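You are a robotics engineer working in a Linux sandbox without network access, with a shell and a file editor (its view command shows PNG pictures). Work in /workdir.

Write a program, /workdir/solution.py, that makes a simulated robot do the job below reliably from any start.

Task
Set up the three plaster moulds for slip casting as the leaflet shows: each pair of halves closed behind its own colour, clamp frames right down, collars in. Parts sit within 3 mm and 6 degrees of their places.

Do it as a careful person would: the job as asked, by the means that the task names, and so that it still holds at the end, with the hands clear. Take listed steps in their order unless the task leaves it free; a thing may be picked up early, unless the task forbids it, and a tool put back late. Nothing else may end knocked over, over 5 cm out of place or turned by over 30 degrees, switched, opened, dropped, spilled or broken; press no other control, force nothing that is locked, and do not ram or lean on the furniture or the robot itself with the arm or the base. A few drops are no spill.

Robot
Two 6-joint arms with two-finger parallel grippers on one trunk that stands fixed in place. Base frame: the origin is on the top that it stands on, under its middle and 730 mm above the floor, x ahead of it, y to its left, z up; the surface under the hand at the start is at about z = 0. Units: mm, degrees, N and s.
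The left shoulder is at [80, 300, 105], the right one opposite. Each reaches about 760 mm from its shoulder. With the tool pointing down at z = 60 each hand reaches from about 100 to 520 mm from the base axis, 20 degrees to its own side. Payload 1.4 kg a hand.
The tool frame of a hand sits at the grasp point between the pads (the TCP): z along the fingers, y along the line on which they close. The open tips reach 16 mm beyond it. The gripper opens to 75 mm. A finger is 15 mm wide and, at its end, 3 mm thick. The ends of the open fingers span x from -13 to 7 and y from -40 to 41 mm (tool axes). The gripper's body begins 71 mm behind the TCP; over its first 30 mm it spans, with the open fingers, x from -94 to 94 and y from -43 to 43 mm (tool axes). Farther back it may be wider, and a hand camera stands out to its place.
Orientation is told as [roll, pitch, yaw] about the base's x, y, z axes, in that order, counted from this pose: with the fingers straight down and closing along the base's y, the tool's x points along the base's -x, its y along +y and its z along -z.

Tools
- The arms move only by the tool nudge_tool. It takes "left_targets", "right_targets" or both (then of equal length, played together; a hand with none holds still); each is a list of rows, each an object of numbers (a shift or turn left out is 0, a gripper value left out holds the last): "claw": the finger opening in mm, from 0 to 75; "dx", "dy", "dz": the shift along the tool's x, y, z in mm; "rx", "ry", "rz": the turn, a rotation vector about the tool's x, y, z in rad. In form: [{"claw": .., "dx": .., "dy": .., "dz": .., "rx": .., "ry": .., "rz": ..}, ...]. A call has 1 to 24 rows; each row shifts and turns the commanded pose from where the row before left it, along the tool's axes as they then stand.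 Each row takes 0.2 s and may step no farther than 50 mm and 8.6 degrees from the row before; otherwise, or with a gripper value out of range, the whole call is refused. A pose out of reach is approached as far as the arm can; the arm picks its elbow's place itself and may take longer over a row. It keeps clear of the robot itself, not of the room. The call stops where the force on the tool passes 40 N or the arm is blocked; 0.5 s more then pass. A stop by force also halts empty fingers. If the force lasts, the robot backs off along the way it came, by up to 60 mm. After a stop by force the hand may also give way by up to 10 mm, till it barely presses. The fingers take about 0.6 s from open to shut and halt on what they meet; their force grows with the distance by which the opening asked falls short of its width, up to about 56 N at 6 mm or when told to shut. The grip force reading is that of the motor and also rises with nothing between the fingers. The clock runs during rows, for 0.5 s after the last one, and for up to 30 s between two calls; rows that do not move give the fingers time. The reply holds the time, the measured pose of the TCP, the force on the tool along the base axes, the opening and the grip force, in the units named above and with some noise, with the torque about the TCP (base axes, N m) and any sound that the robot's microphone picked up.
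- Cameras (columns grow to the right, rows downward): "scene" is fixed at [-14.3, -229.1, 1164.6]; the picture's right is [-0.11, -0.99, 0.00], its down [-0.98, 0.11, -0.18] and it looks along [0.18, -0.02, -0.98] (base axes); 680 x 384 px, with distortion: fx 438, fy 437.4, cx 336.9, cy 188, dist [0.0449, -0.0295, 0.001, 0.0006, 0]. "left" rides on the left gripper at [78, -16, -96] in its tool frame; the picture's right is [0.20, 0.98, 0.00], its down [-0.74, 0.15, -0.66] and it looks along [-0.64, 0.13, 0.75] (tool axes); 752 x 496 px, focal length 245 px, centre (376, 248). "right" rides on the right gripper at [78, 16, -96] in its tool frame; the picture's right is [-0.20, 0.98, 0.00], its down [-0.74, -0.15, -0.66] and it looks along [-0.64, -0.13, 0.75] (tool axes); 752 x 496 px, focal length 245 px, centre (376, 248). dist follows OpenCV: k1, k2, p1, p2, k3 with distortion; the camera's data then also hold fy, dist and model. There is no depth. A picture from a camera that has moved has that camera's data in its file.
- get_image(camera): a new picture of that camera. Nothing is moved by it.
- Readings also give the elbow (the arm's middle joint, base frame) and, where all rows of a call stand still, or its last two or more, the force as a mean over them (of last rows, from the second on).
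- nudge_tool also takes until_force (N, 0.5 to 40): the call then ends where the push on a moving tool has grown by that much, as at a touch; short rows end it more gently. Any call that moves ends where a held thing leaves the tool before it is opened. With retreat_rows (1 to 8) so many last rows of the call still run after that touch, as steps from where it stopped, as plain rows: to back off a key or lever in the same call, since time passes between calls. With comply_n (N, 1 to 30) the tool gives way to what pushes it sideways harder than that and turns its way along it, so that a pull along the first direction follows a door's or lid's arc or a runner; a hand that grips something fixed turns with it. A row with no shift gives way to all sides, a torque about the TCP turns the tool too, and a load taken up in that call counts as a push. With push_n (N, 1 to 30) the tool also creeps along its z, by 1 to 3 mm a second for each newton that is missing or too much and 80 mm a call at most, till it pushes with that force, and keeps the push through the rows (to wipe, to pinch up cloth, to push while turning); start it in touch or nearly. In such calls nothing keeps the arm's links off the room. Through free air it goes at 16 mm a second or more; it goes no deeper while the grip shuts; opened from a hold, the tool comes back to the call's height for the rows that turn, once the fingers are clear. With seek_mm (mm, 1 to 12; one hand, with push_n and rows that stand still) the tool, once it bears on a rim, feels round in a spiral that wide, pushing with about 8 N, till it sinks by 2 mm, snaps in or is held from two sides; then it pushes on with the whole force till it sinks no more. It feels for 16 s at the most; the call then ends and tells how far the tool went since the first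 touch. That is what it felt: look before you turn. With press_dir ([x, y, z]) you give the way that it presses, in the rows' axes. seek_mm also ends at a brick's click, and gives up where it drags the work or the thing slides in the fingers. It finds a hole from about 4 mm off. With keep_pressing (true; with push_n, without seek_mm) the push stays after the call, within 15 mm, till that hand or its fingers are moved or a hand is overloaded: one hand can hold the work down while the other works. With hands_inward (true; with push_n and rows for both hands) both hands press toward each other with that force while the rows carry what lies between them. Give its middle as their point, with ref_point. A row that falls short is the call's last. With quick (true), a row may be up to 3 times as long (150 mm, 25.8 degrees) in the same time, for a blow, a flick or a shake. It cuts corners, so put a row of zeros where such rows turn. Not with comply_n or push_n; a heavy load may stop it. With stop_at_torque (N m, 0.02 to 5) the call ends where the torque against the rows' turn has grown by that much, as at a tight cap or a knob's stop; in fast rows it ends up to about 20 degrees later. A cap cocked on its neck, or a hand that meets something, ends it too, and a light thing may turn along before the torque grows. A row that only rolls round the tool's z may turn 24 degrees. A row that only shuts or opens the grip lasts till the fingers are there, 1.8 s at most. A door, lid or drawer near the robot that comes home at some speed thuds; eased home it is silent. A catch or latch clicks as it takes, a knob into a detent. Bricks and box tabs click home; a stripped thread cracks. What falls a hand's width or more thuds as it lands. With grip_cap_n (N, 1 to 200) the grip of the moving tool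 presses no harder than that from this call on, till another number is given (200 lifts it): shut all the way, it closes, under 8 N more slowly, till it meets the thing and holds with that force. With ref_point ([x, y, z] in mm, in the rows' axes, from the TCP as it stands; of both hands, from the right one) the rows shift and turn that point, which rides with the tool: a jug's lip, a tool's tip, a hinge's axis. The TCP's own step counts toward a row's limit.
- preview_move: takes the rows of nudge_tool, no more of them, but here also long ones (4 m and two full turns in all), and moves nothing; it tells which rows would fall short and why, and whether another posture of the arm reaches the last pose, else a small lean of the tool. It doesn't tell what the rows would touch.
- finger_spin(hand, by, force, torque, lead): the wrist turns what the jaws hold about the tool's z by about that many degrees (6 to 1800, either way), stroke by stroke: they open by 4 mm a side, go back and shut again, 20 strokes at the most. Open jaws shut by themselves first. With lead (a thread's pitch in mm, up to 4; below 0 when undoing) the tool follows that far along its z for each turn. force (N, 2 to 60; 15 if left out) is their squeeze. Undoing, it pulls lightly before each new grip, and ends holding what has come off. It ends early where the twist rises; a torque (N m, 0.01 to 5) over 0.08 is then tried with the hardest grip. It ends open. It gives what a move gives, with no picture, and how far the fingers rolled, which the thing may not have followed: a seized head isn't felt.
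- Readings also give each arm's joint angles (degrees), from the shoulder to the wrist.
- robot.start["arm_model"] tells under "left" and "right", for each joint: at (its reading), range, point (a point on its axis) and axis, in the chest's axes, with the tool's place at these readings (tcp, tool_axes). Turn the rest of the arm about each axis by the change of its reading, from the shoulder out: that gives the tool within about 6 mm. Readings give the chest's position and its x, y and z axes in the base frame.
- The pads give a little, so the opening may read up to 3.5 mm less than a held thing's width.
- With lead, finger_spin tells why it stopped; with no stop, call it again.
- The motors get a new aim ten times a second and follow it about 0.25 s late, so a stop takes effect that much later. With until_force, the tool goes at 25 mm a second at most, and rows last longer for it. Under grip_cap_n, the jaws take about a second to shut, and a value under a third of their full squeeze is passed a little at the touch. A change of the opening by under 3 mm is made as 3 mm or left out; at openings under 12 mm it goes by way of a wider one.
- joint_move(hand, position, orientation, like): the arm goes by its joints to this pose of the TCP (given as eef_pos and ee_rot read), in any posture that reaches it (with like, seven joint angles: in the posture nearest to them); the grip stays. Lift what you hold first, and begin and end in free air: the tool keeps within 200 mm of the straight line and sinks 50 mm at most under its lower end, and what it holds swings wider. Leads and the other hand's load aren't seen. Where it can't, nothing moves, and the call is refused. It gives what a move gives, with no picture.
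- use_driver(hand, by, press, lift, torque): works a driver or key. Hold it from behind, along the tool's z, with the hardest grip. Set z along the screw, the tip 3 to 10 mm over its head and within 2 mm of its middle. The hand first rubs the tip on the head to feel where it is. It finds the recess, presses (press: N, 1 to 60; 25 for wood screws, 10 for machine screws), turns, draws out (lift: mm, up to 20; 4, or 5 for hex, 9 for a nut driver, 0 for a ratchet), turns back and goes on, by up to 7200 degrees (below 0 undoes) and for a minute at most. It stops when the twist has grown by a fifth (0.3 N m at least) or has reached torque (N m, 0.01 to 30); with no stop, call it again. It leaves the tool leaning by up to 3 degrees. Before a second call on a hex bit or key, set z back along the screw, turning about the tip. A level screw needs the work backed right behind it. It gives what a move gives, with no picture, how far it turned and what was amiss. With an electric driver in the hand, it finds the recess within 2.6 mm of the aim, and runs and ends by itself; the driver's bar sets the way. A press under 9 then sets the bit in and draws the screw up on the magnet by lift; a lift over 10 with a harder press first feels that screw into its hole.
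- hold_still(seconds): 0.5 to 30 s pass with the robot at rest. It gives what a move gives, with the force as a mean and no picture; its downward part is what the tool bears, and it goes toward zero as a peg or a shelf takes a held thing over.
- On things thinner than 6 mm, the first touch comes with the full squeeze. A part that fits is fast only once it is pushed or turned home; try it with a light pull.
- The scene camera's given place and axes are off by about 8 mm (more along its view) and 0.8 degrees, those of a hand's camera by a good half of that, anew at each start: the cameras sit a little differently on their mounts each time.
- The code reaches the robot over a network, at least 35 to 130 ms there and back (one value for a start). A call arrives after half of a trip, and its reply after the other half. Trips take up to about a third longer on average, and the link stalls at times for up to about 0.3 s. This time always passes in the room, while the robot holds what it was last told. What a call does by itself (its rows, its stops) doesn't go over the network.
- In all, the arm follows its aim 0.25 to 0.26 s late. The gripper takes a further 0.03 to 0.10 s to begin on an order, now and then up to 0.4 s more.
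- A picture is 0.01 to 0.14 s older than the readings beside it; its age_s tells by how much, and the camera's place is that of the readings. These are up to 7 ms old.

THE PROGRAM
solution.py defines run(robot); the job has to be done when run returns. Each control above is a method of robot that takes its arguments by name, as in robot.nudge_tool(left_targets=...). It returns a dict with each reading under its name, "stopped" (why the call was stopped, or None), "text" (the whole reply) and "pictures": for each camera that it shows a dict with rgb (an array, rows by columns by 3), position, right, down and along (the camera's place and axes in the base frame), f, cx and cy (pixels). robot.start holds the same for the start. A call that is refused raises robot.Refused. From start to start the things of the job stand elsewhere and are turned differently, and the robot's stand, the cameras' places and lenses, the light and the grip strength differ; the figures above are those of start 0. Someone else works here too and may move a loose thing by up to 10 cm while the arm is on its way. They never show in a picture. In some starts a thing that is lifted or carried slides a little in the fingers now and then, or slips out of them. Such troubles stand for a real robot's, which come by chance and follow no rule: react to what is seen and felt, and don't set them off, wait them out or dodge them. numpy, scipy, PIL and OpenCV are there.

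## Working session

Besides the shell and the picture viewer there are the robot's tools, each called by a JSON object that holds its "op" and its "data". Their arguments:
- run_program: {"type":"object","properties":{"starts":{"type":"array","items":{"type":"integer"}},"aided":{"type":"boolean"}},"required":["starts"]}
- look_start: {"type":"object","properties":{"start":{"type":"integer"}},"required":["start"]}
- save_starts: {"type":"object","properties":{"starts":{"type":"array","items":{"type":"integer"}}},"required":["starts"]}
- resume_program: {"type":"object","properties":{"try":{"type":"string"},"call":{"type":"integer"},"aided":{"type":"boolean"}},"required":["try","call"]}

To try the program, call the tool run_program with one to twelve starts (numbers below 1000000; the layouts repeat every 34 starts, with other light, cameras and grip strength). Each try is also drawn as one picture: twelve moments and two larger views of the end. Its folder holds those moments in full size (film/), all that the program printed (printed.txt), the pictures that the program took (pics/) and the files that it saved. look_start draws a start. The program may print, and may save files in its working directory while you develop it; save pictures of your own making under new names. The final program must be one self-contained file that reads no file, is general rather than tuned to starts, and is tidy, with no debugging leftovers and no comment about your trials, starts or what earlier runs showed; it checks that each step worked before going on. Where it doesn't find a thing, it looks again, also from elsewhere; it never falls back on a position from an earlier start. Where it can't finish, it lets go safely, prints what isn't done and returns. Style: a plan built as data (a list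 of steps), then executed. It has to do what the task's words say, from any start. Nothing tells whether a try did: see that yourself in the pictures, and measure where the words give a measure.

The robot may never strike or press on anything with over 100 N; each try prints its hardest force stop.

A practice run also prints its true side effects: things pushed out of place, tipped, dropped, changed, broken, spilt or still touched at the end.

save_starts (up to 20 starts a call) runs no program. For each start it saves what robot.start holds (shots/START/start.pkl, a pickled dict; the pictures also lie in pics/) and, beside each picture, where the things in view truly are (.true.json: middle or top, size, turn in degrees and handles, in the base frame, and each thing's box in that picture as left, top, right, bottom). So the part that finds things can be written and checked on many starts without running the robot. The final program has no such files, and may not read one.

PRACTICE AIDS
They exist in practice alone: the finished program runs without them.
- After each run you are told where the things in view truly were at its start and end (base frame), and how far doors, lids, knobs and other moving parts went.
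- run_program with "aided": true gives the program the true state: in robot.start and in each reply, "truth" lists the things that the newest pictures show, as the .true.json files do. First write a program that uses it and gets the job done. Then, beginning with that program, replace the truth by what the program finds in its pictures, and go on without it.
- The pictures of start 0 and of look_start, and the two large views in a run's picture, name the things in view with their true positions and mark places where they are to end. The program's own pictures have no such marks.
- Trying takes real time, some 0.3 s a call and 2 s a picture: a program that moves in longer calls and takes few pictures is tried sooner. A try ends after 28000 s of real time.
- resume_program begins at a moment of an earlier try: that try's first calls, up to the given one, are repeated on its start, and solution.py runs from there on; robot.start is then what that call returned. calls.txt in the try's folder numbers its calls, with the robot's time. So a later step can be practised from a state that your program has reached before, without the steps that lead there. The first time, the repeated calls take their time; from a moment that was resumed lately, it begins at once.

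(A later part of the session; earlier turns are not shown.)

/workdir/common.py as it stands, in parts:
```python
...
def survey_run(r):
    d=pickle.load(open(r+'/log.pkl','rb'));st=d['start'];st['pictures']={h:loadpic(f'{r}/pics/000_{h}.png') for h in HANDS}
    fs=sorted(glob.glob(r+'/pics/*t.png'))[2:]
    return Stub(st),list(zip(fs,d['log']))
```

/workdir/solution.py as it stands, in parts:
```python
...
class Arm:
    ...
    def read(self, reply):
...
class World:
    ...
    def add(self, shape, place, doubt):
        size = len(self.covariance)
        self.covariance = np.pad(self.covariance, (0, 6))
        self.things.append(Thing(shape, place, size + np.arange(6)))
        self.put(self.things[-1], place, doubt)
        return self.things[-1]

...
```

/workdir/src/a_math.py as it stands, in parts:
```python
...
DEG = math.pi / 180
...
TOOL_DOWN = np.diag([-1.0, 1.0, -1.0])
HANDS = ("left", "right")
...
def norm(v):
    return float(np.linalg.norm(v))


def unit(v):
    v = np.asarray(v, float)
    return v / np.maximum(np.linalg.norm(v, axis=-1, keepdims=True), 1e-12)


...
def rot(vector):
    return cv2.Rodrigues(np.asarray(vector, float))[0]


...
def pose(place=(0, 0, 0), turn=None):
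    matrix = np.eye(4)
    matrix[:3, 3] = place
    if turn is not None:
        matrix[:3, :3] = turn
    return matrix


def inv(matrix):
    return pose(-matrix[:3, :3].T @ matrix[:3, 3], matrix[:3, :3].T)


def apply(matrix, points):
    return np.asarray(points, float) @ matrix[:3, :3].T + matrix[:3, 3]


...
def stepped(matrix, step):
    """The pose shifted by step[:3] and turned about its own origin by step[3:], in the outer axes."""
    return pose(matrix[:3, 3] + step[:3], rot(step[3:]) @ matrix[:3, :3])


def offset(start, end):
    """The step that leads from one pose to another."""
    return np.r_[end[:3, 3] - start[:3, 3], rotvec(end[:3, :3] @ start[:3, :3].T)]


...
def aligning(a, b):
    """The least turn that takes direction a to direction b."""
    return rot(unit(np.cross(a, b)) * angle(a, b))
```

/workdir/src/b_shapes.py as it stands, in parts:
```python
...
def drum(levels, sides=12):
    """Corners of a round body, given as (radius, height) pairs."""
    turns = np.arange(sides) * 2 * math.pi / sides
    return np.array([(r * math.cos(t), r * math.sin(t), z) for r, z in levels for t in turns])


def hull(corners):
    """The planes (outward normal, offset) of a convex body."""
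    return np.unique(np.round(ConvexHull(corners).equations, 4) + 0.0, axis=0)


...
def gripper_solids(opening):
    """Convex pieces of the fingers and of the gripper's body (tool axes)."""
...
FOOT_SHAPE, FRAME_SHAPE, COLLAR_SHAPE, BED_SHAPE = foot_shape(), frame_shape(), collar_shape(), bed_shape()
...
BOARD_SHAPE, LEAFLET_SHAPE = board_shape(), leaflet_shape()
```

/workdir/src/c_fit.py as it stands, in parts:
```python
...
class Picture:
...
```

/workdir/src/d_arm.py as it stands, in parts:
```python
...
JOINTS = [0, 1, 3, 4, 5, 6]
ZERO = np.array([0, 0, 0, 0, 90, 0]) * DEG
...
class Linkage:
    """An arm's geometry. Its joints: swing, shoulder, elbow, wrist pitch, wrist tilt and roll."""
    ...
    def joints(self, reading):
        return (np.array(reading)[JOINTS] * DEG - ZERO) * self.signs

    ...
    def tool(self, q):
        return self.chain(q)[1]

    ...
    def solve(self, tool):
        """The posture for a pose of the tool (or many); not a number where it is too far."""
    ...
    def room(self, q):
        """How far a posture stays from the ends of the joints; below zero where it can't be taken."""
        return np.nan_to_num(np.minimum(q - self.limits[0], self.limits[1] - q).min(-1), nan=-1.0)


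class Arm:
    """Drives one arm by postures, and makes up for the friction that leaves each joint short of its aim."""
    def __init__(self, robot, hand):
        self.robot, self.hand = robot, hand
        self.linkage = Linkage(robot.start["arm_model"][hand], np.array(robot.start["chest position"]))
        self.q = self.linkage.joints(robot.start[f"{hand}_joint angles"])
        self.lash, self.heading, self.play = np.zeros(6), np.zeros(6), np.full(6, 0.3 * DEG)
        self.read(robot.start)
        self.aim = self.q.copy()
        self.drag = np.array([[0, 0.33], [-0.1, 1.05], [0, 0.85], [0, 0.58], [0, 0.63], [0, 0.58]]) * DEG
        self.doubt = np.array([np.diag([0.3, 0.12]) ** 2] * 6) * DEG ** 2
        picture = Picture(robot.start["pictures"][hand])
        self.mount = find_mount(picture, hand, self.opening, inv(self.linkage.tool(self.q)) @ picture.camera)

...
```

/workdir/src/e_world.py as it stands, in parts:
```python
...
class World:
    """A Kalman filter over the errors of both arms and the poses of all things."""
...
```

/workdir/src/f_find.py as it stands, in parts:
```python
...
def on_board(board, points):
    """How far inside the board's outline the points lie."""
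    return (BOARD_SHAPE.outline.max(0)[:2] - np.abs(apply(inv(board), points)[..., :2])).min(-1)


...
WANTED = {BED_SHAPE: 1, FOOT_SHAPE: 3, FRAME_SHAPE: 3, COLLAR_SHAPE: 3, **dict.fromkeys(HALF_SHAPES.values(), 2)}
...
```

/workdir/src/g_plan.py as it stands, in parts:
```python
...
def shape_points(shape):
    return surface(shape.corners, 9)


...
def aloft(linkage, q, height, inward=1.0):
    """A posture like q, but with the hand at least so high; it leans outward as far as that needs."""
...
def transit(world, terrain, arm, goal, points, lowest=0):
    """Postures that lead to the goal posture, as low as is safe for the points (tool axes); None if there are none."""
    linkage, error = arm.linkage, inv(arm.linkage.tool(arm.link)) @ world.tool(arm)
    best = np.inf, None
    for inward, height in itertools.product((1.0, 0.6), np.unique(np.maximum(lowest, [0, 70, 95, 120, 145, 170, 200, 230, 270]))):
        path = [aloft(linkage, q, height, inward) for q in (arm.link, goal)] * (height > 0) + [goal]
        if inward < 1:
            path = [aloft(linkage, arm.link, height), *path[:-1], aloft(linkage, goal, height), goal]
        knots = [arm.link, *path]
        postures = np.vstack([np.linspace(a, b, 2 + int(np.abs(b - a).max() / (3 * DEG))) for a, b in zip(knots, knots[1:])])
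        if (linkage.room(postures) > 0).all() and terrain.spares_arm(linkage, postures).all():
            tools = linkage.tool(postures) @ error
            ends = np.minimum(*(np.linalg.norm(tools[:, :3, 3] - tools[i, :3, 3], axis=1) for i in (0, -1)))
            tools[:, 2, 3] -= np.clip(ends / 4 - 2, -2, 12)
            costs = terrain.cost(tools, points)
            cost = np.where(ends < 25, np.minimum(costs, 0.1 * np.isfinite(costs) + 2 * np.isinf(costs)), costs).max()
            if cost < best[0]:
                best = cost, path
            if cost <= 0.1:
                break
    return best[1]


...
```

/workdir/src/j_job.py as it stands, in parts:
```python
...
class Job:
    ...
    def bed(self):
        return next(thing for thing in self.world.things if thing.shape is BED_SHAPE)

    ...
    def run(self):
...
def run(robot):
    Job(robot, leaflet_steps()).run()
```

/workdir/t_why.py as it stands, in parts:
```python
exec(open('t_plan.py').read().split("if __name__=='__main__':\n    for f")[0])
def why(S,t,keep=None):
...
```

```bash
cd /workdir; cat src/i_hands.py src/j_job.py; cat x_dev.py x_short.py build.py
```

```text
# ---------------------------------------------------------------- picking and placing

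class Trouble(Exception):
    """A move did not go as meant."""


SURVEY = [(0, 300, 205, 14, 0), (0, 170, 200, 14, 0), (45, 170, 200, 14, 0), (90, 170, 200, 14, 0),
          (45, 280, 205, 14, 0), (45, 260, 205, 14, 110), (-10, 280, 205, 14, 70), (-40, 280, 205, 14, 0),
          (-45, 170, 200, 14, 0), (-90, 170, 200, 14, 0), (-45, 230, 205, 14, -110)]
PARKED = (40, 170, 200, 14, 0)
SQUEEZE = 30
AT_BITE = pose(BITE)


def slack(across, height, tilt, yaw):
    return np.array([across, across, height, tilt * DEG, tilt * DEG, yaw * DEG])


@dataclass
class Load:
    thing: Thing
    pose: np.ndarray          # in the tool's axes
    width: float

    def doubt(self, scale=1.0):
        """It may slide and swing between the pads, but stays flat against them."""
        arm = lever(self.pose[:3, 3] - BITE)
        return arm @ spread((scale, 0.4, scale), (0.6, 2 * scale, 0.6)) @ arm.T


class Hands:
    """Moves the arms, one at a time, by what their cameras see."""

    def __init__(self, robot):
        self.arms = [Arm(robot, hand) for hand in HANDS]
        self.world = World(self.arms)
        self.sight = Sight(robot, self.world)
        self.arm, self.load = None, None

    def go(self, path, **options):
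        stopped = drive({self.arm: path}, **options)
        if self.load and self.arm.opening < self.load.width - 9:
            thing, self.load = self.load.thing, None
            thing.pose = pose(self.world.tool(self.arm)[:3, 3] * (1, 1, 0))
            raise Trouble(f"the {thing.shape.name} slipped out")
        if stopped:
            raise Trouble(f"the {self.arm.hand} arm was stopped: {stopped}")

    def travel(self, goal, without=(), **options):
        """Takes the working arm to a posture, around whatever is in the way."""
        other = next(arm for arm in self.arms if arm is not self.arm)
        points = hand_points(round(self.arm.opening / 5) * 5)
        if self.load:
            points = np.vstack([points, apply(self.load.pose, shape_points(self.load.thing.shape))])
        path = transit(self.world, Terrain(self.sight, without, other), self.arm, goal, points, 0 if self.load else 120)
        if path is None or self.arm.linkage.room(goal) < 0:
            raise Trouble("there is no free way")
        log("travel", self.arm.hand, [self.arm.linkage.tool(q)[:3, 3].round() for q in path])  #DEV
        self.go([q for q in path for _ in range(2)], stride=32 if self.load else 45, **options)

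    def use(self, arm):
        """Makes an arm the working one, and parks the other."""
        if self.arm not in (None, arm):
            self.travel(lookout(self.arm.linkage, *PARKED), claw=75)
        self.arm = arm

    def survey(self):
        """Both cameras look over their halves of the table."""
        self.use(None)
        views = []
        for stand in SURVEY:
            paths = {arm: [lookout(arm.linkage, *stand)] for arm in self.arms}
            if not views:
                for arm, path in paths.items():
                    path.insert(0, np.r_[arm.q[0], path[0][1:5], arm.q[5]])
            if drive(paths, claw=75, rest=2):
                raise Trouble("an arm was stopped while looking about")
            views += [self.sight.snap(arm) for arm in self.arms]
        drive({arm: [lookout(arm.linkage, *PARKED)] for arm in self.arms})
        return views

    def views_of(self, spot, count):
        """Pictures of a spot from several sides, taken one by one."""
        stands = viewpoints(self.world, Terrain(self.sight), spot, count, self.arms)
        for arm, q in sorted(stands, key=lambda stand: stand[0] is not self.arm):
            self.use(arm)
            self.travel(q, claw=75, rest=2)
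            yield self.look()[0]

    def look(self, *first):
        """Takes a picture with the working hand; gives it with the fits of the things in it."""
        view, hiders = self.sight.snap(self.arm), []
        if self.load:
            shape, axes = self.load.thing.shape, in_axes(view.mount)
            seen, fits = inv(view.mount) @ self.load.pose, []
            near = in_front(view, shape, view.camera @ seen, self.world.things)
            for scale in (1, 4):
                fits.append(track(view, shape, seen, axes @ self.load.doubt(scale) @ axes.T, near))
                if fits[0].support > 0.75:
                    break
            best = fits[-1] if fits[-1].support > fits[0].support + 0.06 else fits[0]
            log("load", [round(f.support, 2) for f in fits], show(offset(self.load.pose, view.mount @ best.seen)))  #DEV
            if best.support > 0.45:
                self.load.pose = view.mount @ best.seen
            hiders = [(shape, inv(view.mount) @ self.load.pose)]
        return view, self.sight.follow(view, first, hiders)

    @property
    def frame(self):
        """What the hand is steered by: its load, or else the point between its fingertips."""
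        return self.load.pose if self.load else AT_BITE

    def error(self, goal):
        return offset(self.world.tool(self.arm) @ self.frame, goal)

    def steer(self, goal, within, stride=12, rest=3, **options):
        """A short, straight move to the goal."""
        q, start = self.world.posture(self.arm, goal, self.frame, within), self.world.tool(self.arm) @ self.frame
        if self.arm.linkage.room(q) < -2 * DEG or np.abs(q - self.arm.q).max() > 45 * DEG:
            raise Trouble("the goal is out of reach")
        path = [q]
        if norm(goal[:3, 3] - start[:3, 3]) > 30:
            path.insert(0, self.world.posture(self.arm, stepped(start, offset(start, goal) / 2), self.frame))
        log("steer", show(offset(start, goal)), ((q - self.arm.link) / DEG).round(2))  #DEV
        self.go(path, stride=stride, rest=rest, **options)

    def align(self, goal, within, watched, tries=5):
        """Steers and looks until the hand is at the goal, which is worked out anew after each look."""
        for _ in range(tries):
            if (np.abs(self.error(goal())) < within).all():
                break
            self.steer(goal(), within)
            self.look(*watched)
        log("aligned", show(self.error(goal())))  #DEV
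        return (np.abs(self.error(goal())) < 2.5 * within).all()

    def rise(self, by, **options):
        """Draws the hand up along its pads, as far as the wrist allows."""
        tool = self.world.tool(self.arm)
        path = [self.world.posture(self.arm, raised(tool, height)) for height in np.linspace(0, by, 5)[1:]]
        path = [q for q in path if self.arm.linkage.room(q) > DEG and np.abs(q - self.arm.q).max() < 45 * DEG]
        if len(path) < 4:
            path.append(aloft(self.arm.linkage, path[-1] if path else self.arm.link, tool[2, 3] + by))
        self.go(path, stride=15, **options)

    def confirm(self, thing, doubt):
        """Looks whether a thing is still there, though it may have been shifted by so much."""
        self.world.loosen([thing], doubt)
        view, fits = self.look(thing)
        near = in_front(view, thing.shape, thing.pose, set(self.world.things) - {thing})
        log("confirm", thing in fits and (fits[thing].support, view.likeness(thing.shape, fits[thing], near)))  #DEV
        if thing in fits and (fits[thing].support < 0.45 or view.likeness(thing.shape, fits[thing], near) < 0.1):
            thing.lost = True
            raise Trouble(f"the {thing.shape.name} is not where it was")

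    def straddle(self, thing, tool_in_thing, width, beside=()):
        """Brings the open fingers down on both sides of a thing."""
        def goal(height=0.0):
            return raised(thing.pose @ tool_in_thing, height) @ AT_BITE

        def clear():
            up = upward(goal())
            return max((apply(t.pose, t.shape.outline) @ up).max() for t in (thing, *beside)) - goal()[:3, 3] @ up + 10

        high = goal(clear() + 45)
        q = self.world.posture(self.arm, high, AT_BITE)
        if self.arm.linkage.room(q) < 3 * DEG or norm(offset(self.world.tool(self.arm, q) @ AT_BITE, high)) > 1:
            q = aloft(self.arm.linkage, self.world.posture(self.arm, goal(), AT_BITE), high[2, 3] + 8)
        self.travel(q, claw=min(75, width + SLACK), rest=2)
        self.confirm(thing, spread((4, 4, 0.2), (0.2, 0.2, 4)))
        self.steer(goal(clear() + 6), None, stride=20)
        self.confirm(thing, spread((1.5, 1.5, 0.2), (0.2, 0.2, 1.5)))
        if not self.align(lambda: goal(clear() + 6), slack(2.5, 6, 3, 3), [thing], 3):
            raise Trouble(f"the fingers can't be brought over the {thing.shape.name}")
        self.steer(goal(1), None)
        self.confirm(thing, spread((1, 1, 0.2), (0.2, 0.2, 1)))
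        if not self.align(goal, slack(1.2, 1.6, 3, 2.5), [thing], 3):
            raise Trouble(f"the fingers don't get down beside the {thing.shape.name}")

    def pick(self, thing, move):
        self.use(move.arm)
        self.straddle(thing, move.pick, move.grip.width)
        strayed = offset(move.twin @ move.grip.pose @ AT_BITE, inv(thing.pose) @ self.world.tool(self.arm) @ AT_BITE)
        strayed = in_axes(move.twin @ move.grip.pose) @ strayed * (1, 0, 1, 0, 1, 0)
        self.go([self.arm.link], claw=0, rest=4, free=False, grip_cap_n=SQUEEZE)
        log("closed", self.arm.opening, show(strayed))  #DEV
        if not -6 < self.arm.opening - move.grip.width < 2.5:
            self.let_go(move.grip.width)
            thing.lost = True
            raise Trouble(f"the {thing.shape.name} was not gripped well")
        self.load = Load(thing, inv(move.grip.pose @ AT_BITE @ stepped(np.eye(4), strayed) @ inv(AT_BITE)), move.grip.width)
        thing.lost = True
        self.rise(28, rest=2)
        self.look()

    def let_go(self, width):
        self.load = None
        self.go([self.arm.link], claw=min(75, width + SLACK), rest=3, free=False)

    def release(self, base=None):
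        """Opens the fingers, draws back and looks where the thing has come to rest."""
        thing, width, place = self.load.thing, self.load.width, self.world.tool(self.arm) @ self.load.pose
        bite = apply(self.world.tool(self.arm), BITE)
        self.let_go(width)
        self.world.put(thing, place, spread((2, 2, 2.5), 3), base)
        self.rise(apply(place, thing.shape.outline)[:, 2].max() - bite[2] + 25, rest=2)
        self.confirm(thing, spread(0.1, 0.1))

    def bring(self, goal, height, watched, without=()):
        """Carries the load to some height over the goal."""
        self.travel(self.world.posture(self.arm, shifted(goal, height * Z), self.frame), without, rest=2)
        self.look(*watched)

    def press(self, goal, watched, pushes=(2.5, 5), enough=0.9):
        """Lowers the load onto its goal, the arm's own give making the push; tells how far it stays above."""
        for push in pushes:
            self.steer(shifted(goal(), -push * Z), slack(0.5, 1, 2.5, 1), stride=5, free=False)
            self.look(*watched)
            log("pressed", push, show(self.error(goal())))  #DEV
            if -self.error(goal())[2] < enough:
                break
        return -self.error(goal())[2]

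    def set_down(self, goal):
        """Stands the load on level ground."""
        self.bring(goal, 22, ())
        self.align(lambda: shifted(goal, 7 * Z), slack(5, 3, 2, 6), (), 2)
        spot = (self.world.tool(self.arm) @ self.frame)[:2, 3]
        self.press(lambda: pose([*spot, goal[2, 3]], goal[:3, :3]), (), enough=1.2)
        thing = self.load.thing
        self.release()
        self.world.put(thing, *self.sight.seat(thing.shape, thing.pose))

    def insert(self, goal, depth, watched):
        """Lowers the load into or over what takes it; where it lands on the rim, tries a little to the side."""
        self.bring(goal(), depth + 16, watched)
        for aside in (0 * X, 0 * X, X, -X, Y, -Y):
            def mouth(height):
                return goal() @ pose(aside + (depth + height) * Z)
            self.align(lambda: mouth(3.5), slack(0.45, 1.6, 2, 0.8), watched)
            self.press(lambda: mouth(-3), watched, (2,))
            if -self.error(goal())[2] < depth - 2.2:
                return self.press(goal, watched, (2.5, 6, 12, 20)) < 1.8
        return False

    def slide_in(self, goal, way, watched):
        """Stands the load a little short of its goal and slides it home along its own x."""
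        def short(by, height=0.0):
            return goal() @ pose((-by, 0, height))

        self.bring(short(way), 22, watched)
        self.align(lambda: short(way, 4), slack(0.8, 1.8, 1.5, 1), watched)
        self.press(lambda: short(way), watched, (1, 3), 0.6)
        for _ in range(5):
            error = in_axes(goal()) @ self.error(goal())
            log("sliding", show(error))  #DEV
            if (np.abs(error) < slack(0.6, 1.0, 2.5, 1.2)).all():
                break
            self.steer(short(3.5 if error[0] > 5 else -0.3, -0.7), slack(0.4, 1, 2.5, 0.8), stride=3, free=False)
            self.look(*watched)
        return (np.abs(self.error(goal())) < slack(2, 2, 4, 3)).all()


# ---------------------------------------------------------------- the job

class Job:
    def __init__(self, robot, stages):
        self.hands, self.stages = Hands(robot), stages
        self.world, self.sight = self.hands.world, self.hands.sight
        self.placed, self.barred = {}, {}

    @property
    def bed(self):
        return next(thing for thing in self.world.things if thing.shape is BED_SHAPE)

    def mould(self, colour):
        return [thing for step, thing in self.placed.items() if step.colour == colour]

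    def misfit(self, step, thing):
        """How a thing lies against the step's place, in the bed's axes."""
        seen = inv(self.bed.pose) @ thing.pose
        errors = np.array([offset(step.place, seen @ twin) for twin in thing.shape.twins])
        return errors[np.abs(errors[:, 5]).argmin()] * (1, 1, 1, 1, 1, thing.shape is not COLLAR_SHAPE)

    def goal(self, step):
        """The step's place, lined up with the parts that it has to fit."""
        partners = [self.misfit(other, thing) for other, thing in self.placed.items()
                    if other.colour == step.colour and other.stage in step.fits]
        return self.bed.pose @ stepped(step.place, np.mean(partners or [np.zeros(6)], 0) * (1, 1, 0, 0, 0, 1))

    def take_stock(self):
        views = self.hands.survey()
        self.sight.settle(views)
        self.sight.take_stock(views)
        self.sight.cloth = self.sight.clutter(views)
        log_scene(self)  #DEV

    def find_lost(self):
        """Looks again for things that are not where they were: first around that place, then all over the table."""
        for thing in self.world.things:
            if thing.lost:
                views = []
                for view in self.hands.views_of(np.r_[thing.centre[:2], 20], 6):
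                    views.append(view)
                    if len(views) > 2:
                        self.sight.take_stock(views)
                    if not thing.lost:
                        break
        if self.sight.missing():
            self.sight.take_stock(self.hands.survey())
        log_scene(self)  #DEV

    def choose(self, steps):
        """The cheapest next move for any of the steps, with its step and its thing."""
        options = []
        for thing in self.world.things:
            if not thing.lost and thing not in self.placed.values() and any(thing.shape is s.shape for s in steps):
                router = Router(self.sight, thing, self.barred.get(thing, ()))
                for step in steps:
                    if step.shape is thing.shape:
                        goal = self.bed.pose @ step.place
                        move = router.route(goal, ending(router, step, goal, self.mould(step.colour)))
                        options += [(move, step, thing)] * (move is not None)
        return min(options, key=lambda option: option[0].cost, default=None)

    def do(self, move, step, thing):
        hands = self.hands
        log("== DO", step, move.arm.hand, move.final, round(move.cost, 1), thing.centre.round(), round(angle(move.grip.pose[:3, 2], -Z) / DEG))  #DEV
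        hands.pick(thing, move)
        if not move.final:
            return hands.set_down(move.goal)
        side, watched = inv(self.bed.pose @ step.place) @ move.goal, [self.bed, *self.mould(step.colour)]
        side = min(thing.shape.twins, key=lambda twin: norm(offset(twin, side)[3:]))
        if step.slide:
            hands.slide_in(lambda: self.goal(step), step.slide, watched)
        else:
            hands.insert(lambda: self.goal(step) @ side, step.depth, watched)
        self.world.loosen([self.bed, *self.placed.values()], spread((0.7, 0.7, 0.05), (0.02, 0.02, 0.3)))
        hands.release(self.bed)
        error = self.misfit(step, thing)
        log("== RESULT", step, show(error))  #DEV
        if (np.abs(error) > slack(2.2, 2, 3.5, 4)).any():
            raise Trouble(f"the {step} does not sit right")
        self.placed[step] = thing
        seated = self.bed.pose @ stepped(step.place, error * (1, 1, 0, 0, 0, 1))
        self.world.put(thing, seated, spread((0.8, 0.8, 0.2), (0.2, 0.2, 1.2)), self.bed)

    def recover(self):
        if self.hands.load:
            self.hands.release()
        elif self.hands.arm:
            self.hands.let_go(self.hands.arm.opening if self.hands.arm.opening > 20 else 75)
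            self.hands.rise(50)

    def run(self):
        self.take_stock()
        troubles = 0
        for stage in self.stages:
            while (steps := [step for step in stage if step not in self.placed]) and troubles < 6:
                try:
                    if self.sight.missing():
                        self.find_lost()
                    choice = self.choose(steps)
                    if choice is None:
                        raise Trouble("nothing can be reached")
                    self.do(*choice)
                except Trouble as trouble:
                    log("== TROUBLE", trouble)  #DEV
                    troubles += 1
                    self.recover()
        self.hands.use(None)


def run(robot):
    Job(robot, leaflet_steps()).run()
import pickle as _pk, time as _tm, traceback as _tb
_L=dict(f=None,views=[],n=0,scenes=[],stages=5)
def show(e): return '['+' '.join('%.1f'%v for v in np.asarray(e)*[1,1,1,57.3,57.3,57.3])+']'
def log(*a):
    if _L['f']: 
        with np.printoptions(precision=2,suppress=True,linewidth=200): print(*['%.2f'%x if isinstance(x,float) else x for x in a],file=_L['f'],flush=True)
def note_view(v): v.n=_L['n'];_L['n']+=1
def log_view(v,fits,hiders):
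    if not _L['f']: return
    _L['views'].append(dict(n=v.n,hand=v.hand,q=v.q,lash=v.lash,camera=v.camera,mount=v.mount,fits=[(t.shape.name,f.seen,f.support,f.length,inv(v.camera)@t.pose) for t,f in fits.items()],load=[(s.name,T) for s,T in hiders]))
    if v.n>21: log('look',v.n,' '.join('%s:%d'%(t.shape.name.replace(' half','')[:5],100*f.support) for t,f in list(fits.items())[:7]))
def log_scene(job):
    _L['scenes'].append(dict(things=[(t.shape.name,t.pose) for t in job.world.things if not t.lost],H=job.sight.cloth,errors={k:v.copy() for k,v in job.world.errors.items()}))
    log('== SCENE missing',[s.name for s in job.sight.missing()])
_run=globals().get('run')
def run(robot):
    _L['f']=open('log.txt','w');t0=_tm.process_time()
    try: _run(robot)
    except Exception: log('== CRASH',_tb.format_exc());print('CRASH')
    finally:
        log('== END cpu',_tm.process_time()-t0);_pk.dump(dict(views=_L['views'],scenes=_L['scenes'],start={k:v for k,v in robot.start.items() if k!='pictures'}),open('log.pkl','wb'))
_steps=leaflet_steps
def leaflet_steps(): return _steps()[:1]
import sys,glob,re
# build.py dev [extra.py ...] | final
s=''.join(open(f).read() for f in sorted(glob.glob('/workdir/src/*.py')))
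if sys.argv[1]=='final': s=''.join(l for l in s.splitlines(True) if not l.rstrip().endswith('#DEV'))
else:
    for f in sys.argv[2:]+['/workdir/x_dev.py']: s+='\n\n'+open(f).read()
open('/workdir/solution.py','w').write(s)
```

```bash
cd /workdir; cat > lint.py <<'EOF'
import ast,builtins,sys,symtable
src=open(sys.argv[1] if len(sys.argv)>1 else 'solution.py').read()
t=symtable.symtable(src,'s','exec')
top={s.get_name() for s in t.get_symbols() if s.is_assigned() or s.is_imported() or s.is_namespace()}
used=set()
def walk(tb):
    for s in tb.get_symbols():
        if s.is_global() and s.is_referenced():
            used.add(s.get_name())
            if s.get_name() not in top and not hasattr(builtins,s.get_name()): print('UNDEFINED',tb.get_name(),s.get_name())
        if tb.get_type()=='function' and s.is_local() and not s.is_referenced() and not s.get_name().startswith(('_','.')) and s.get_name()!='self':
            if not any(s.get_name() in c.get_identifiers() for c in tb.get_children()): print('unused local',tb.get_name(),s.get_name())
    for c in tb.get_children(): walk(c)
walk(t)
print('unused top:',sorted(top-used))
tree=ast.parse(src)
attrs={n.attr for n in ast.walk(tree) if isinstance(n,ast.Attribute) and isinstance(n.ctx,ast.Load)}
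meths={f.name for c in ast.walk(tree) if isinstance(c,ast.ClassDef) for f in c.body if isinstance(f,ast.FunctionDef)}
print('unused methods:',sorted(m for m in meths-attrs if not m.startswith('__')))
print('long lines:',[i+1 for i,l in enumerate(src.splitlines()) if len(l)>120 and not l.endswith('#DEV')])
EOF
python build.py dev x_short.py; python lint.py; cat dev.py; cat common.py | head -60
```

```text
unused local drum turns
unused local square outward
unused local gripper_solids opening
unused local gripper_solids side
unused local visible_edges turn
unused local track pixels
unused local track across
unused local drive stride
unused local drive first
unused local robot_solids ball
unused local identify near
unused local identify reach
unused local identify ground
unused local grips width
unused local grips heights
unused local overhang shape
unused local __init__ without
unused local __init__ grip
unused local aloft inward
unused local aloft out
unused local leaflet_steps base
unused local leaflet_steps halves
unused local survey stand
unused local mould colour
unused local misfit step
unused local misfit seen
unused top: ['half_shape', 'run']
unused methods: []
long lines: [876, 1110, 1214, 1435, 1505, 1510, 1536, 1792, 1988, 1992, 1993, 1995, 2003]
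import glob,json,os,pickle,time
from PIL import Image
for _f in sorted(glob.glob('/workdir/src/*.py')): exec(compile(open(_f).read(),_f,'exec'))
exec(open('/workdir/x_dev.py').read())
np.set_printoptions(precision=2,suppress=True,linewidth=170)
def loadpic(f):
    d=json.load(open(f[:-4]+'.json'));d['rgb']=np.array(Image.open(f).convert('RGB'));return d
def overlay(pic,items,scale=4,r=None,size=None):
    """items: (shape,seen). returns upright crop"""
    px=np.vstack([pic.edges(s,T)[1] for s,T in items])
    if r=='full': x0,y0,x1,y1=0,0,pic.size[0],pic.size[1]
    else:
        c=(px.min(0)+px.max(0))/2 if len(px) else pic.size/2
        r=r or (int((px.max(0)-px.min(0)).max()/2+10) if len(px) else 100)
        x0,y0=(c-r).astype(int);x1,y1=x0+2*r,y0+2*r
        if size: scale=size/(2*r)
    im=np.array(Image.fromarray(pic.rgb).crop((x0,y0,x1,y1)).resize((round((x1-x0)*scale),round((y1-y0)*scale)),Image.BICUBIC))
    for p in px: cv2.circle(im,tuple(np.round(((p-(x0,y0)+0.5)*scale-0.5)*4).astype(int).tolist()),4 if scale>1.5 else 2,(0,255,255),-1,cv2.LINE_AA,2)
    return np.ascontiguousarray(im[::-1,::-1])
def sheet(ims,out,cols=4,labels=None):
    h=max(i.shape[0] for i in ims);w=max(i.shape[1] for i in ims)
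    M=np.zeros((h*((len(ims)+cols-1)//cols),w*cols,3),np.uint8)
    for k,i in enumerate(ims):
        i=i.copy()
        if labels: cv2.putText(i,labels[k],(3,13),0,0.45,(0,255,0),1,cv2.LINE_AA)
        M[k//cols*h:k//cols*h+i.shape[0],k%cols*w:k%cols*w+i.shape[1]]=i
    Image.fromarray(M).save(out)
def truths(start):
    th={}
    for c in ['scene','left','right']:
        for t in json.load(open(f'/workdir/shots/{start%34}/pics/000_{c}.true.json'))['things']: th[(t['name'],tuple(t['centre']))]=t
    return list(th.values())
exec(open('/workdir/dev.py').read())
def mk(name):
    if 'half' in name: return HALF_SHAPES[{'short':'red','mediu':'green','tall ':'blue'}[name[:5]]]
    return {'casting bed':BED_SHAPE,'mould foot':FOOT_SHAPE,'clamp frame':FRAME_SHAPE,'pouring collar':COLLAR_SHAPE,'mould parts board':BOARD_SHAPE}.get(name)
def tpose(t,s):
    c=s.centre.copy()
    if 'half' in t['name']: c[0]=-12.5
    R=rot(Z*(t['yaw']+(180 if 'half' in t['name'] else 90 if 'board' in t['name'] else 0))*DEG)
    return pose(np.array(t['centre'])-R@c,R)
class Stub:
    def __init__(s,start): s.start=start
def survey_run(r):
    d=pickle.load(open(r+'/log.pkl','rb'));st=d['start'];st['pictures']={h:loadpic(f'{r}/pics/000_{h}.png') for h in HANDS}
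    fs=sorted(glob.glob(r+'/pics/*t.png'))[2:]
    return Stub(st),list(zip(fs,d['log']))
```

{"op": "run_program", "data": {"starts": [102,110]}}

```text
start 102: the program ran to its end; ended at 36 s after 34 calls; force stops 0; side effects: none; picture: runs/011_start102/film.png
truly, at the start (base frame, mm): casting bed middle [108.0, -158.0, 17.0], turned 169.0 degrees; mould foot middle [104.0, -34.0, 17.0], turned 43.0 degrees; short mould half middle [285.0, -539.0, 32.0], turned -91.0 degrees; clamp frame middle [184.0, -578.0, 17.0], turned -91.0 degrees; pouring collar middle [385.0, -131.0, 22.0], turned 4.0 degrees; mould foot middle [170.0, -659.0, 18.0], turned 78.0 degrees; tall mould half middle [192.0, -464.0, 44.0], turned -72.0 degrees; tall mould half middle [260.0, 139.0, 44.0], turned 10.0 degrees; clamp frame middle [386.0, -492.0, 17.0], turned -91.0 degrees; pouring collar middle [394.0, 23.0, 22.0], turned -91.0 degrees; mould foot middle [178.0, 159.0, 19.0], turned 15.0 degrees; medium mould half middle [308.0, -645.0, 38.0], turned 33.0 degrees; medium mould half middle [294.0, 43.0, 38.0], turned -91.0 degrees; clamp frame middle [384.0, -587.0, 17.0], turned -91.0 degrees; pouring collar middle [377.0, 111.0, 22.0], turned -68.0 degrees; mould parts board middle [290.0, -250.0, 5.0], turned -91.0 degrees
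truly, at the end (base frame, mm): casting bed middle [108.0, -158.0, 17.0], turned 169.0 degrees; mould foot middle [104.0, -34.0, 17.0], turned 43.0 degrees; short mould half middle [196.0, -37.0, 32.0], turned -105.0 degrees; short mould half middle [285.0, -539.0, 32.0], turned -91.0 degrees; clamp frame middle [184.0, -578.0, 17.0], turned -91.0 degrees; mould foot middle [170.0, -659.0, 18.0], turned 78.0 degrees; tall mould half middle [192.0, -464.0, 44.0], turned -72.0 degrees; tall mould half middle [260.0, 139.0, 44.0], turned 10.0 degrees; clamp frame middle [386.0, -492.0, 17.0], turned -91.0 degrees; pouring collar middle [394.0, 23.0, 22.0], turned -91.0 degrees; mould foot middle [178.0, 159.0, 19.0], turned 15.0 degrees; medium mould half middle [308.0, -645.0, 38.0], turned 33.0 degrees; medium mould half middle [294.0, 43.0, 38.0], turned -91.0 degrees; clamp frame middle [384.0, -587.0, 17.0], turned -91.0 degrees; pouring collar middle [377.0, 111.0, 22.0], turned -68.0 degrees; mould parts board middle [290.0, -250.0, 5.0], turned -91.0 degrees
CRASH

start 110: the program ran to its end; ended at 34 s after 34 calls; force stops 0; side effects: none; picture: runs/011_start110/film.png
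truly, at the start (base frame, mm): casting bed middle [230.0, 2.0, 18.0], turned 171.0 degrees; mould foot middle [-9.0, 137.0, 12.0], turned 5.0 degrees; short mould half middle [227.0, 255.0, 32.0], turned 153.0 degrees; clamp frame middle [205.0, -280.0, 17.0], turned -90.0 degrees; pouring collar middle [419.0, 153.0, 22.0], turned -34.0 degrees; mould foot middle [205.0, -138.0, 21.0], turned 117.0 degrees; tall mould half middle [305.0, -176.0, 44.0], turned 90.0 degrees; tall mould half middle [305.0, 401.0, 44.0], turned -90.0 degrees; clamp frame middle [405.0, -190.0, 17.0], turned -90.0 degrees; pouring collar middle [420.0, 327.0, 22.0], turned 170.0 degrees; mould foot middle [120.0, 433.0, 17.0], turned -137.0 degrees; medium mould half middle [305.0, -256.0, 38.0], turned -134.0 degrees; medium mould half middle [305.0, 343.0, 38.0], turned -90.0 degrees; clamp frame middle [427.0, -289.0, 17.0], turned -143.0 degrees; pouring collar middle [405.0, 400.0, 22.0], turned -90.0 degrees; mould parts board middle [305.0, 50.0, 5.0], turned -90.0 degrees
truly, at the end (base frame, mm): casting bed middle [230.0, 2.0, 18.0], turned 171.0 degrees; mould foot middle [-9.0, 137.0, 12.0], turned 5.0 degrees; short mould half middle [227.0, 255.0, 32.0], turned 153.0 degrees; short mould half middle [212.0, -367.0, 29.0], turned -129.0 degrees; clamp frame middle [205.0, -280.0, 17.0], turned -90.0 degrees; pouring collar middle [419.0, 153.0, 22.0], turned -34.0 degrees; mould foot middle [205.0, -138.0, 21.0], turned 117.0 degrees; tall mould half middle [305.0, -176.0, 44.0], turned 90.0 degrees; tall mould half middle [305.0, 401.0, 44.0], turned -90.0 degrees; clamp frame middle [405.0, -190.0, 17.0], turned -90.0 degrees; pouring collar middle [420.0, 327.0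, 22.0], turned 170.0 degrees; mould foot middle [120.0, 433.0, 17.0], turned -137.0 degrees; medium mould half middle [305.0, -256.0, 38.0], turned -134.0 degrees; medium mould half middle [305.0, 343.0, 38.0], turned -90.0 degrees; clamp frame middle [427.0, -289.0, 17.0], turned -143.0 degrees; pouring collar middle [405.0, 400.0, 22.0], turned -90.0 degrees
CRASH
```

```bash
cd /workdir; for s in 102 110; do tail -22 runs/011_start$s/log.txt; done; ls runs/011_start102/
```

```text
    Job(robot, leaflet_steps()).run()
    ~~~~~~~~~~~~~~~~~~~~~~~~~~~~~~~^^
  File "solution.py", line 1967, in run
    self.do(*choice)
    ~~~~~~~^^^^^^^^^
  File "solution.py", line 1930, in do
    hands.pick(thing, move)
    ~~~~~~~~~~^^^^^^^^^^^^^
  File "solution.py", line 1783, in pick
    self.straddle(thing, move.pick, move.grip.width)
    ~~~~~~~~~~~~~^^^^^^^^^^^^^^^^^^^^^^^^^^^^^^^^^^^
  File "solution.py", line 1770, in straddle
    self.travel(q, claw=min(75, width + SLACK), rest=2)
    ~~~~~~~~~~~^^^^^^^^^^^^^^^^^^^^^^^^^^^^^^^^^^^^^^^^
  File "solution.py", line 1656, in travel
    path = transit(self.world, Terrain(self.sight, without, other), self.arm, goal, points, 0 if self.load else 120)
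  File "solution.py", line 1506, in transit
    path = [aloft(linkage, q, height, inward) for q in (arm.link, goal)] * (height > 0) + [goal]
           ~~~~~~~~~~~~~~~~~~~~~~~~~~~~~~~~~~~~~~~~~~~~~~~~~~~~~~~~~~~~~~^~~~~~~~~~~~~~
TypeError: can't multiply sequence by non-int of type 'numpy.bool'

== END cpu 40.13
    Job(robot, leaflet_steps()).run()
    ~~~~~~~~~~~~~~~~~~~~~~~~~~~~~~~^^
  File "solution.py", line 1967, in run
    self.do(*choice)
    ~~~~~~~^^^^^^^^^
  File "solution.py", line 1930, in do
    hands.pick(thing, move)
    ~~~~~~~~~~^^^^^^^^^^^^^
  File "solution.py", line 1783, in pick
    self.straddle(thing, move.pick, move.grip.width)
    ~~~~~~~~~~~~~^^^^^^^^^^^^^^^^^^^^^^^^^^^^^^^^^^^
  File "solution.py", line 1770, in straddle
    self.travel(q, claw=min(75, width + SLACK), rest=2)
    ~~~~~~~~~~~^^^^^^^^^^^^^^^^^^^^^^^^^^^^^^^^^^^^^^^^
  File "solution.py", line 1656, in travel
    path = transit(self.world, Terrain(self.sight, without, other), self.arm, goal, points, 0 if self.load else 120)
  File "solution.py", line 1506, in transit
    path = [aloft(linkage, q, height, inward) for q in (arm.link, goal)] * (height > 0) + [goal]
           ~~~~~~~~~~~~~~~~~~~~~~~~~~~~~~~~~~~~~~~~~~~~~~~~~~~~~~~~~~~~~~^~~~~~~~~~~~~~
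TypeError: can't multiply sequence by non-int of type 'numpy.bool'

== END cpu 39.92
calls.txt
film
film.png
log.pkl
log.txt
pics
printed.txt
solution.py
```

```bash
cd /workdir; python - <<'EOF'
import re
p='src/g_plan.py';s=open(p).read()
s=s.replace("""    for inward, height in itertools.product((1.0, 0.6), np.unique(np.maximum(lowest, [0, 70, 95, 120, 145, 170, 200, 230, 270]))):
        path = [aloft(linkage, q, height, inward) for q in (arm.link, goal)] * (height > 0) + [goal]
""","""    heights = [height for height in (0, 70, 95, 120, 145, 170, 200, 230, 270) if height >= lowest]
    for inward, height in itertools.product((1.0, 0.6), heights):
        path = [aloft(linkage, q, height, inward) for q in (arm.link, goal) if height] + [goal]
""")
open(p,'w').write(s)
EOF
cat > fake.py <<'EOF'
# crude offline robot for code-path tests: fake.py start [slip_prob] [move_prob]
import sys
exec(open('/workdir/common.py').read())
COL={'white':(225,222,212),'orange':(225,120,35),'dark':(48,52,58),'wood':(205,175,115),'brown':(140,108,88),'red':(200,45,45),'green':(45,160,70),'blue':(50,90,200)}
class Refused(Exception): pass
class Fake:
    Refused=Refused
    def __init__(s,st,slip=0,move=0):
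        r=f'/workdir/runs/009_start{st}';s.start=survey_run(r)[0].start;s.rng=np.random.default_rng(1);s.slip,s.move=slip,move
        sc=pickle.load(open(f'/workdir/scenes/{st}.pkl','rb'))
        names={x.name:x for x in [*WANTED,BOARD_SHAPE,LEAFLET_SHAPE]}
        s.things=[[names[n],T.copy()] for n,T in sc['things']]
        s.L={h:Linkage(s.start['arm_model'][h],np.array(s.start['chest position'])) for h in HANDS}
        s.q={h:s.L[h].joints(s.start[f'{h}_joint angles']) for h in HANDS};s.cmd={h:s.L[h].tool(s.q[h]) for h in HANDS}
        s.mount={h:Arm(s,h).mount for h in HANDS};s.open={h:75. for h in HANDS};s.held={};s.clock=0
        s.nom={h:inv(s.cmd[h])@Picture(s.start['pictures'][h]).camera for h in HANDS}
        s.w=World([Arm(s,h) for h in HANDS])
    def true(s,h):
        a=s.w.arms[HANDS.index(h)];return s.w.tool(a,s.q[h])
    def reply(s):
        r=dict(stopped=None,clock=s.clock)
        for h in HANDS:
            T=s.L[h].tool(s.q[h]);a=np.zeros(7);a[JOINTS]=(s.q[h]*s.L[h].signs+ZERO)/DEG
            r.update({f'{h}_grip_width':s.open[h],f'{h}_contact_force':[0,0,0],f'{h}_finger_force':0,f'{h}_eef_pos':T[:3,3],f'{h}_joint angles':a,f'{h}_ee_rot':Rotation.from_matrix(T[:3,:3]@TOOL_DOWN).as_euler('xyz',degrees=True)})
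        return r
    def nudge_tool(s,**k):
        for h in HANDS:
            rows=k.get(f'{h}_targets',[]);assert len(rows)<=24
            for row in rows:
                v=np.array([row.get(n,0) for n in('dx','dy','dz','rx','ry','rz')]);assert norm(v[:3])<=50 and norm(v[3:])<=8.6*DEG,v
                s.cmd[h]=s.cmd[h]@pose(v[:3],rot(v[3:]));q=s.L[h].solve(s.cmd[h]);assert s.L[h].room(q)>0,q/DEG
                b=np.array([.33,1.05,.85,.58,.63,.58])*DEG;s.q[h]=np.clip(s.q[h],q-b,q+b)
                T=s.true(h)
                if h in s.held:
                    t,G=s.held[h];t[1]=T@G
                    if s.rng.random()<s.slip: s.drop(h,True);s.open[h]=0;print('FAKE slip')
                if 'claw' in row:
                    if row['claw']<5:
                        s.open[h]=0.;t=min(s.things,key=lambda t:norm(apply(t[1],t[0].centre)-T[:3,3]) if t[0].radius<100 else 1e9)
                        if norm(apply(t[1],t[0].centre)-T[:3,3])<45:
                            G=inv(T)@t[1]
                            if t[0] is not COLLAR_SHAPE: ax=max([X,-X,Y,-Y],key=lambda a:G[1,:3]@a);c=apply(G,t[0].centre);G=pose(c)@pose(turn=aligning(G[:3,:3]@ax,Y))@pose(-c)@G
                            G[1,3]-=apply(G,t[0].centre)[1];s.held[h]=t,G;s.open[h]=np.ptp(apply(G,t[0].outline)[:,1])-2;t[1]=T@G
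                    else:
                        s.open[h]=row['claw']
                        if h in s.held: s.drop(h)
        s.clock+=.5+.2*max(len(k.get(f'{h}_targets',[])) for h in HANDS)
        if s.rng.random()<s.move:
            t=s.things[s.rng.integers(len(s.things))]
            if t[0].radius<100 and t[1][2,3]<15 and not any(t is x[0] for x in s.held.values()):
                for _ in range(30):
                    T=stepped(t[1],np.r_[s.rng.uniform(-70,70,2),0,0,0,s.rng.uniform(-1,1)])
                    if on_board(s.things[0][1],T[:3,3])>40 and all(o is t or o[0] is BOARD_SHAPE or np.linalg.norm(apply(o[1],shape_points(o[0]))[:,:2]-T[:2,3],axis=1).min()>55 for o in s.things): T[2,3]=9+t[1][2,3]-apply(t[1],t[0].outline)[:,2].min();t[1]=T;print('FAKE moved',t[0].name);break
        return s.reply()
    def drop(s,h,slip=False):
        t,G=s.held.pop(h);sh,T=t;bed=next(o[1] for o in s.things if o[0] is BED_SHAPE)
        for st in sum(_all_steps(),[]):
            if st.shape is sh and not slip:
                e=min((offset(bed@st.place,T@tw) for tw in sh.twins),key=lambda e:norm(e[3:]))
                if norm(e[:2])<3 and norm(e[3:])<.2: t[1]=stepped(bed@st.place,e*[1,1,0,0,0,1]);return
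        up=max(sh.ups,key=lambda a:T[2,:3]@a);T=pose(T[:3,3],aligning(T[:3,:3]@up,Z)@T[:3,:3])
        while any(o is not t and o[0] is not BOARD_SHAPE and np.linalg.norm(apply(o[1],shape_points(o[0]))[:,:2]-apply(T,sh.centre)[:2],axis=1).min()<(42 if slip else 20) for o in s.things): T[:2,3]+=s.rng.normal(0,10,2)
        T[2,3]+=9*(on_board(s.things[0][1],T[:3,3])>0)-apply(T,sh.outline)[:,2].min();t[1]=T
    def get_image(s,camera):
        h=camera;C=s.true(h)@s.mount[h];back=inv(C);S=2;f=245*S;W,H=752*S,496*S
        im=np.full((H,W,3),(190,165,110),np.float32);zb=np.zeros((H,W),np.float32);light=unit((.3,.5,.8))
        def face(P,col,bias=1):
            P=apply(back,P);n=unit(np.cross(P[1]-P[0],P[2]-P[0]));d=n@P[0];Q=[]
            if abs(d)<1e-3: return
            for a,b in zip(P,np.roll(P,-1,0)):
                if a[2]>8: Q.append(a)
                if (a[2]>8)!=(b[2]>8): Q.append(a+(b-a)*(8-a[2])/(b[2]-a[2]))
            if len(Q)<3: return
            Q=np.array(Q);px=f*Q[:,:2]/Q[:,2:]+(W/2-.5,H/2-.5);lo=np.clip(px.min(0),0,(W,H)).astype(int);hi=np.clip(px.max(0)+2,0,(W,H)).astype(int)
            if (hi<=lo).any(): return
            m=np.zeros((hi-lo)[::-1],np.uint8);cv2.fillConvexPoly(m,((px-lo)*8).round().astype(np.int32),1,shift=3)
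            iz=((n[0]*(np.arange(lo[0],hi[0],dtype=np.float32)-W/2+.5)/f)[None]+(n[1]*(np.arange(lo[1],hi[1],dtype=np.float32)-H/2+.5)/f+n[2])[:,None])/d*bias
            z=zb[lo[1]:hi[1],lo[0]:hi[0]];m=(m>0)&(iz>z);z[m]=iz[m];im[lo[1]:hi[1],lo[0]:hi[0]][m]=col
        def solid(c,T,col):
            key=c.tobytes()
            if key not in _F:
                _F[key]=[]
                for pl in hull(c):
                    P=c[np.abs(c@pl[:3]+pl[3])<.05];u=unit(P[0]-P.mean(0));_F[key].append((P[np.argsort(np.arctan2((P-P.mean(0))@np.cross(pl[:3],u),(P-P.mean(0))@u))],pl))
            eye=apply(inv(T),C[:3,3])
            for P,pl in _F[key]:
                if eye@pl[:3]+pl[3]>0 and len(P)>2: face(apply(T,P),np.array(col)*(.72+.28*(T[:3,:3]@pl[:3])@light))
        for sh,T in s.things:
            for c in sh.corners: solid(c,T,COL[sh.colour])
            for col,P,n in sh.patches: face(apply(T,P),COL[col],1.002)
            if sh is COLLAR_SHAPE: face(apply(T,drum([(16.8,26)],20)),(20,22,26),1.002)
        for c in gripper_solids(round(s.open[h]))[:-1]: solid(c,s.true(h),(30,30,30))
        im=cv2.resize(im,(752,496),interpolation=cv2.INTER_AREA);N=s.L[h].tool(s.q[h])@s.nom[h]
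        s.last=im.clip(0,255).astype(np.uint8)
        return dict(pictures={h:dict(rgb=s.last,f=245,cx=376,cy=248,position=N[:3,3],right=N[:3,0],down=N[:3,1],along=N[:3,2])})
_F={};_all_steps=leaflet_steps
if __name__=='__main__':
    a=sys.argv[1:]+[0,0];os.makedirs('/tmp/f'+a[0],exist_ok=True);os.chdir('/tmp/f'+a[0]);R=Fake(int(a[0]),float(a[1]),float(a[2]));run(R);print('clock',R.clock)
EOF
ls scenes; export OMP_NUM_THREADS=1 OPENBLAS_NUM_THREADS=1; (timeout 500 python fake.py 102 & timeout 500 python fake.py 110; wait); grep -A12 "== CRASH" /tmp/f102/log.txt | tail -1; tail -n 30 /tmp/f102/log.txt /tmp/f110/log.txt
```

```text
102.pkl
104.pkl
105.pkl
108.pkl
110.pkl
112.pkl
116.pkl
119.pkl
121.pkl
123.pkl
129.pkl
132.pkl
clock 1001.5999999999993
clock 1037.7999999999986
==> /tmp/f102/log.txt <==
== TROUBLE nothing can be reached
drive ['left', 'right'] 12 942.10 None None [0 0 0] 75.00
drive ['left', 'right'] 7 944.00 None None [0 0 0] 75.00
drive ['left', 'right'] 9 946.30 None None [0 0 0] 75.00
drive ['left', 'right'] 8 948.40 None None [0 0 0] 75.00
drive ['left', 'right'] 9 950.70 None None [0 0 0] 75.00
drive ['left', 'right'] 17 954.60 None None [0 0 0] 75.00
drive ['left', 'right'] 10 957.10 None None [0 0 0] 75.00
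drive ['left', 'right'] 8 959.20 None None [0 0 0] 75.00
drive ['left', 'right'] 6 960.90 None None [0 0 0] 75.00
drive ['left', 'right'] 8 963.00 None None [0 0 0] 75.00
drive ['left', 'right'] 22 967.90 None None [0 0 0] 75.00
drive ['left', 'right'] 10 970.40 None None [0 0 0] 75.00
== SCENE missing ['collar']
== TROUBLE nothing can be reached
drive ['left', 'right'] 12 973.30 None None [0 0 0] 75.00
drive ['left', 'right'] 7 975.20 None None [0 0 0] 75.00
drive ['left', 'right'] 9 977.50 None None [0 0 0] 75.00
drive ['left', 'right'] 8 979.60 None None [0 0 0] 75.00
drive ['left', 'right'] 9 981.90 None None [0 0 0] 75.00
drive ['left', 'right'] 17 985.80 None None [0 0 0] 75.00
drive ['left', 'right'] 10 988.30 None None [0 0 0] 75.00
drive ['left', 'right'] 8 990.40 None None [0 0 0] 75.00
drive ['left', 'right'] 6 992.10 None None [0 0 0] 75.00
drive ['left', 'right'] 8 994.20 None None [0 0 0] 75.00
drive ['left', 'right'] 22 999.10 None None [0 0 0] 75.00
drive ['left', 'right'] 10 1001.60 None None [0 0 0] 75.00
== SCENE missing ['collar']
== TROUBLE nothing can be reached
== END cpu 167.68

==> /tmp/f110/log.txt <==
== TROUBLE nothing can be reached
drive ['left', 'right'] 12 978.30 None None [0 0 0] 75.00
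drive ['left', 'right'] 7 980.20 None None [0 0 0] 75.00
drive ['left', 'right'] 9 982.50 None None [0 0 0] 75.00
drive ['left', 'right'] 8 984.60 None None [0 0 0] 75.00
drive ['left', 'right'] 9 986.90 None None [0 0 0] 75.00
drive ['left', 'right'] 17 990.80 None None [0 0 0] 75.00
drive ['left', 'right'] 10 993.30 None None [0 0 0] 75.00
drive ['left', 'right'] 8 995.40 None None [0 0 0] 75.00
drive ['left', 'right'] 6 997.10 None None [0 0 0] 75.00
drive ['left', 'right'] 8 999.20 None None [0 0 0] 75.00
drive ['left', 'right'] 22 1004.10 None None [0 0 0] 75.00
drive ['left', 'right'] 10 1006.60 None None [0 0 0] 75.00
== SCENE missing ['collar']
== TROUBLE nothing can be reached
drive ['left', 'right'] 12 1009.50 None None [0 0 0] 75.00
drive ['left', 'right'] 7 1011.40 None None [0 0 0] 75.00
drive ['left', 'right'] 9 1013.70 None None [0 0 0] 75.00
drive ['left', 'right'] 8 1015.80 None None [0 0 0] 75.00
drive ['left', 'right'] 9 1018.10 None None [0 0 0] 75.00
drive ['left', 'right'] 17 1022.00 None None [0 0 0] 75.00
drive ['left', 'right'] 10 1024.50 None None [0 0 0] 75.00
drive ['left', 'right'] 8 1026.60 None None [0 0 0] 75.00
drive ['left', 'right'] 6 1028.30 None None [0 0 0] 75.00
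drive ['left', 'right'] 8 1030.40 None None [0 0 0] 75.00
drive ['left', 'right'] 22 1035.30 None None [0 0 0] 75.00
drive ['left', 'right'] 10 1037.80 None None [0 0 0] 75.00
== SCENE missing ['collar']
== TROUBLE nothing can be reached
== END cpu 180.63
```

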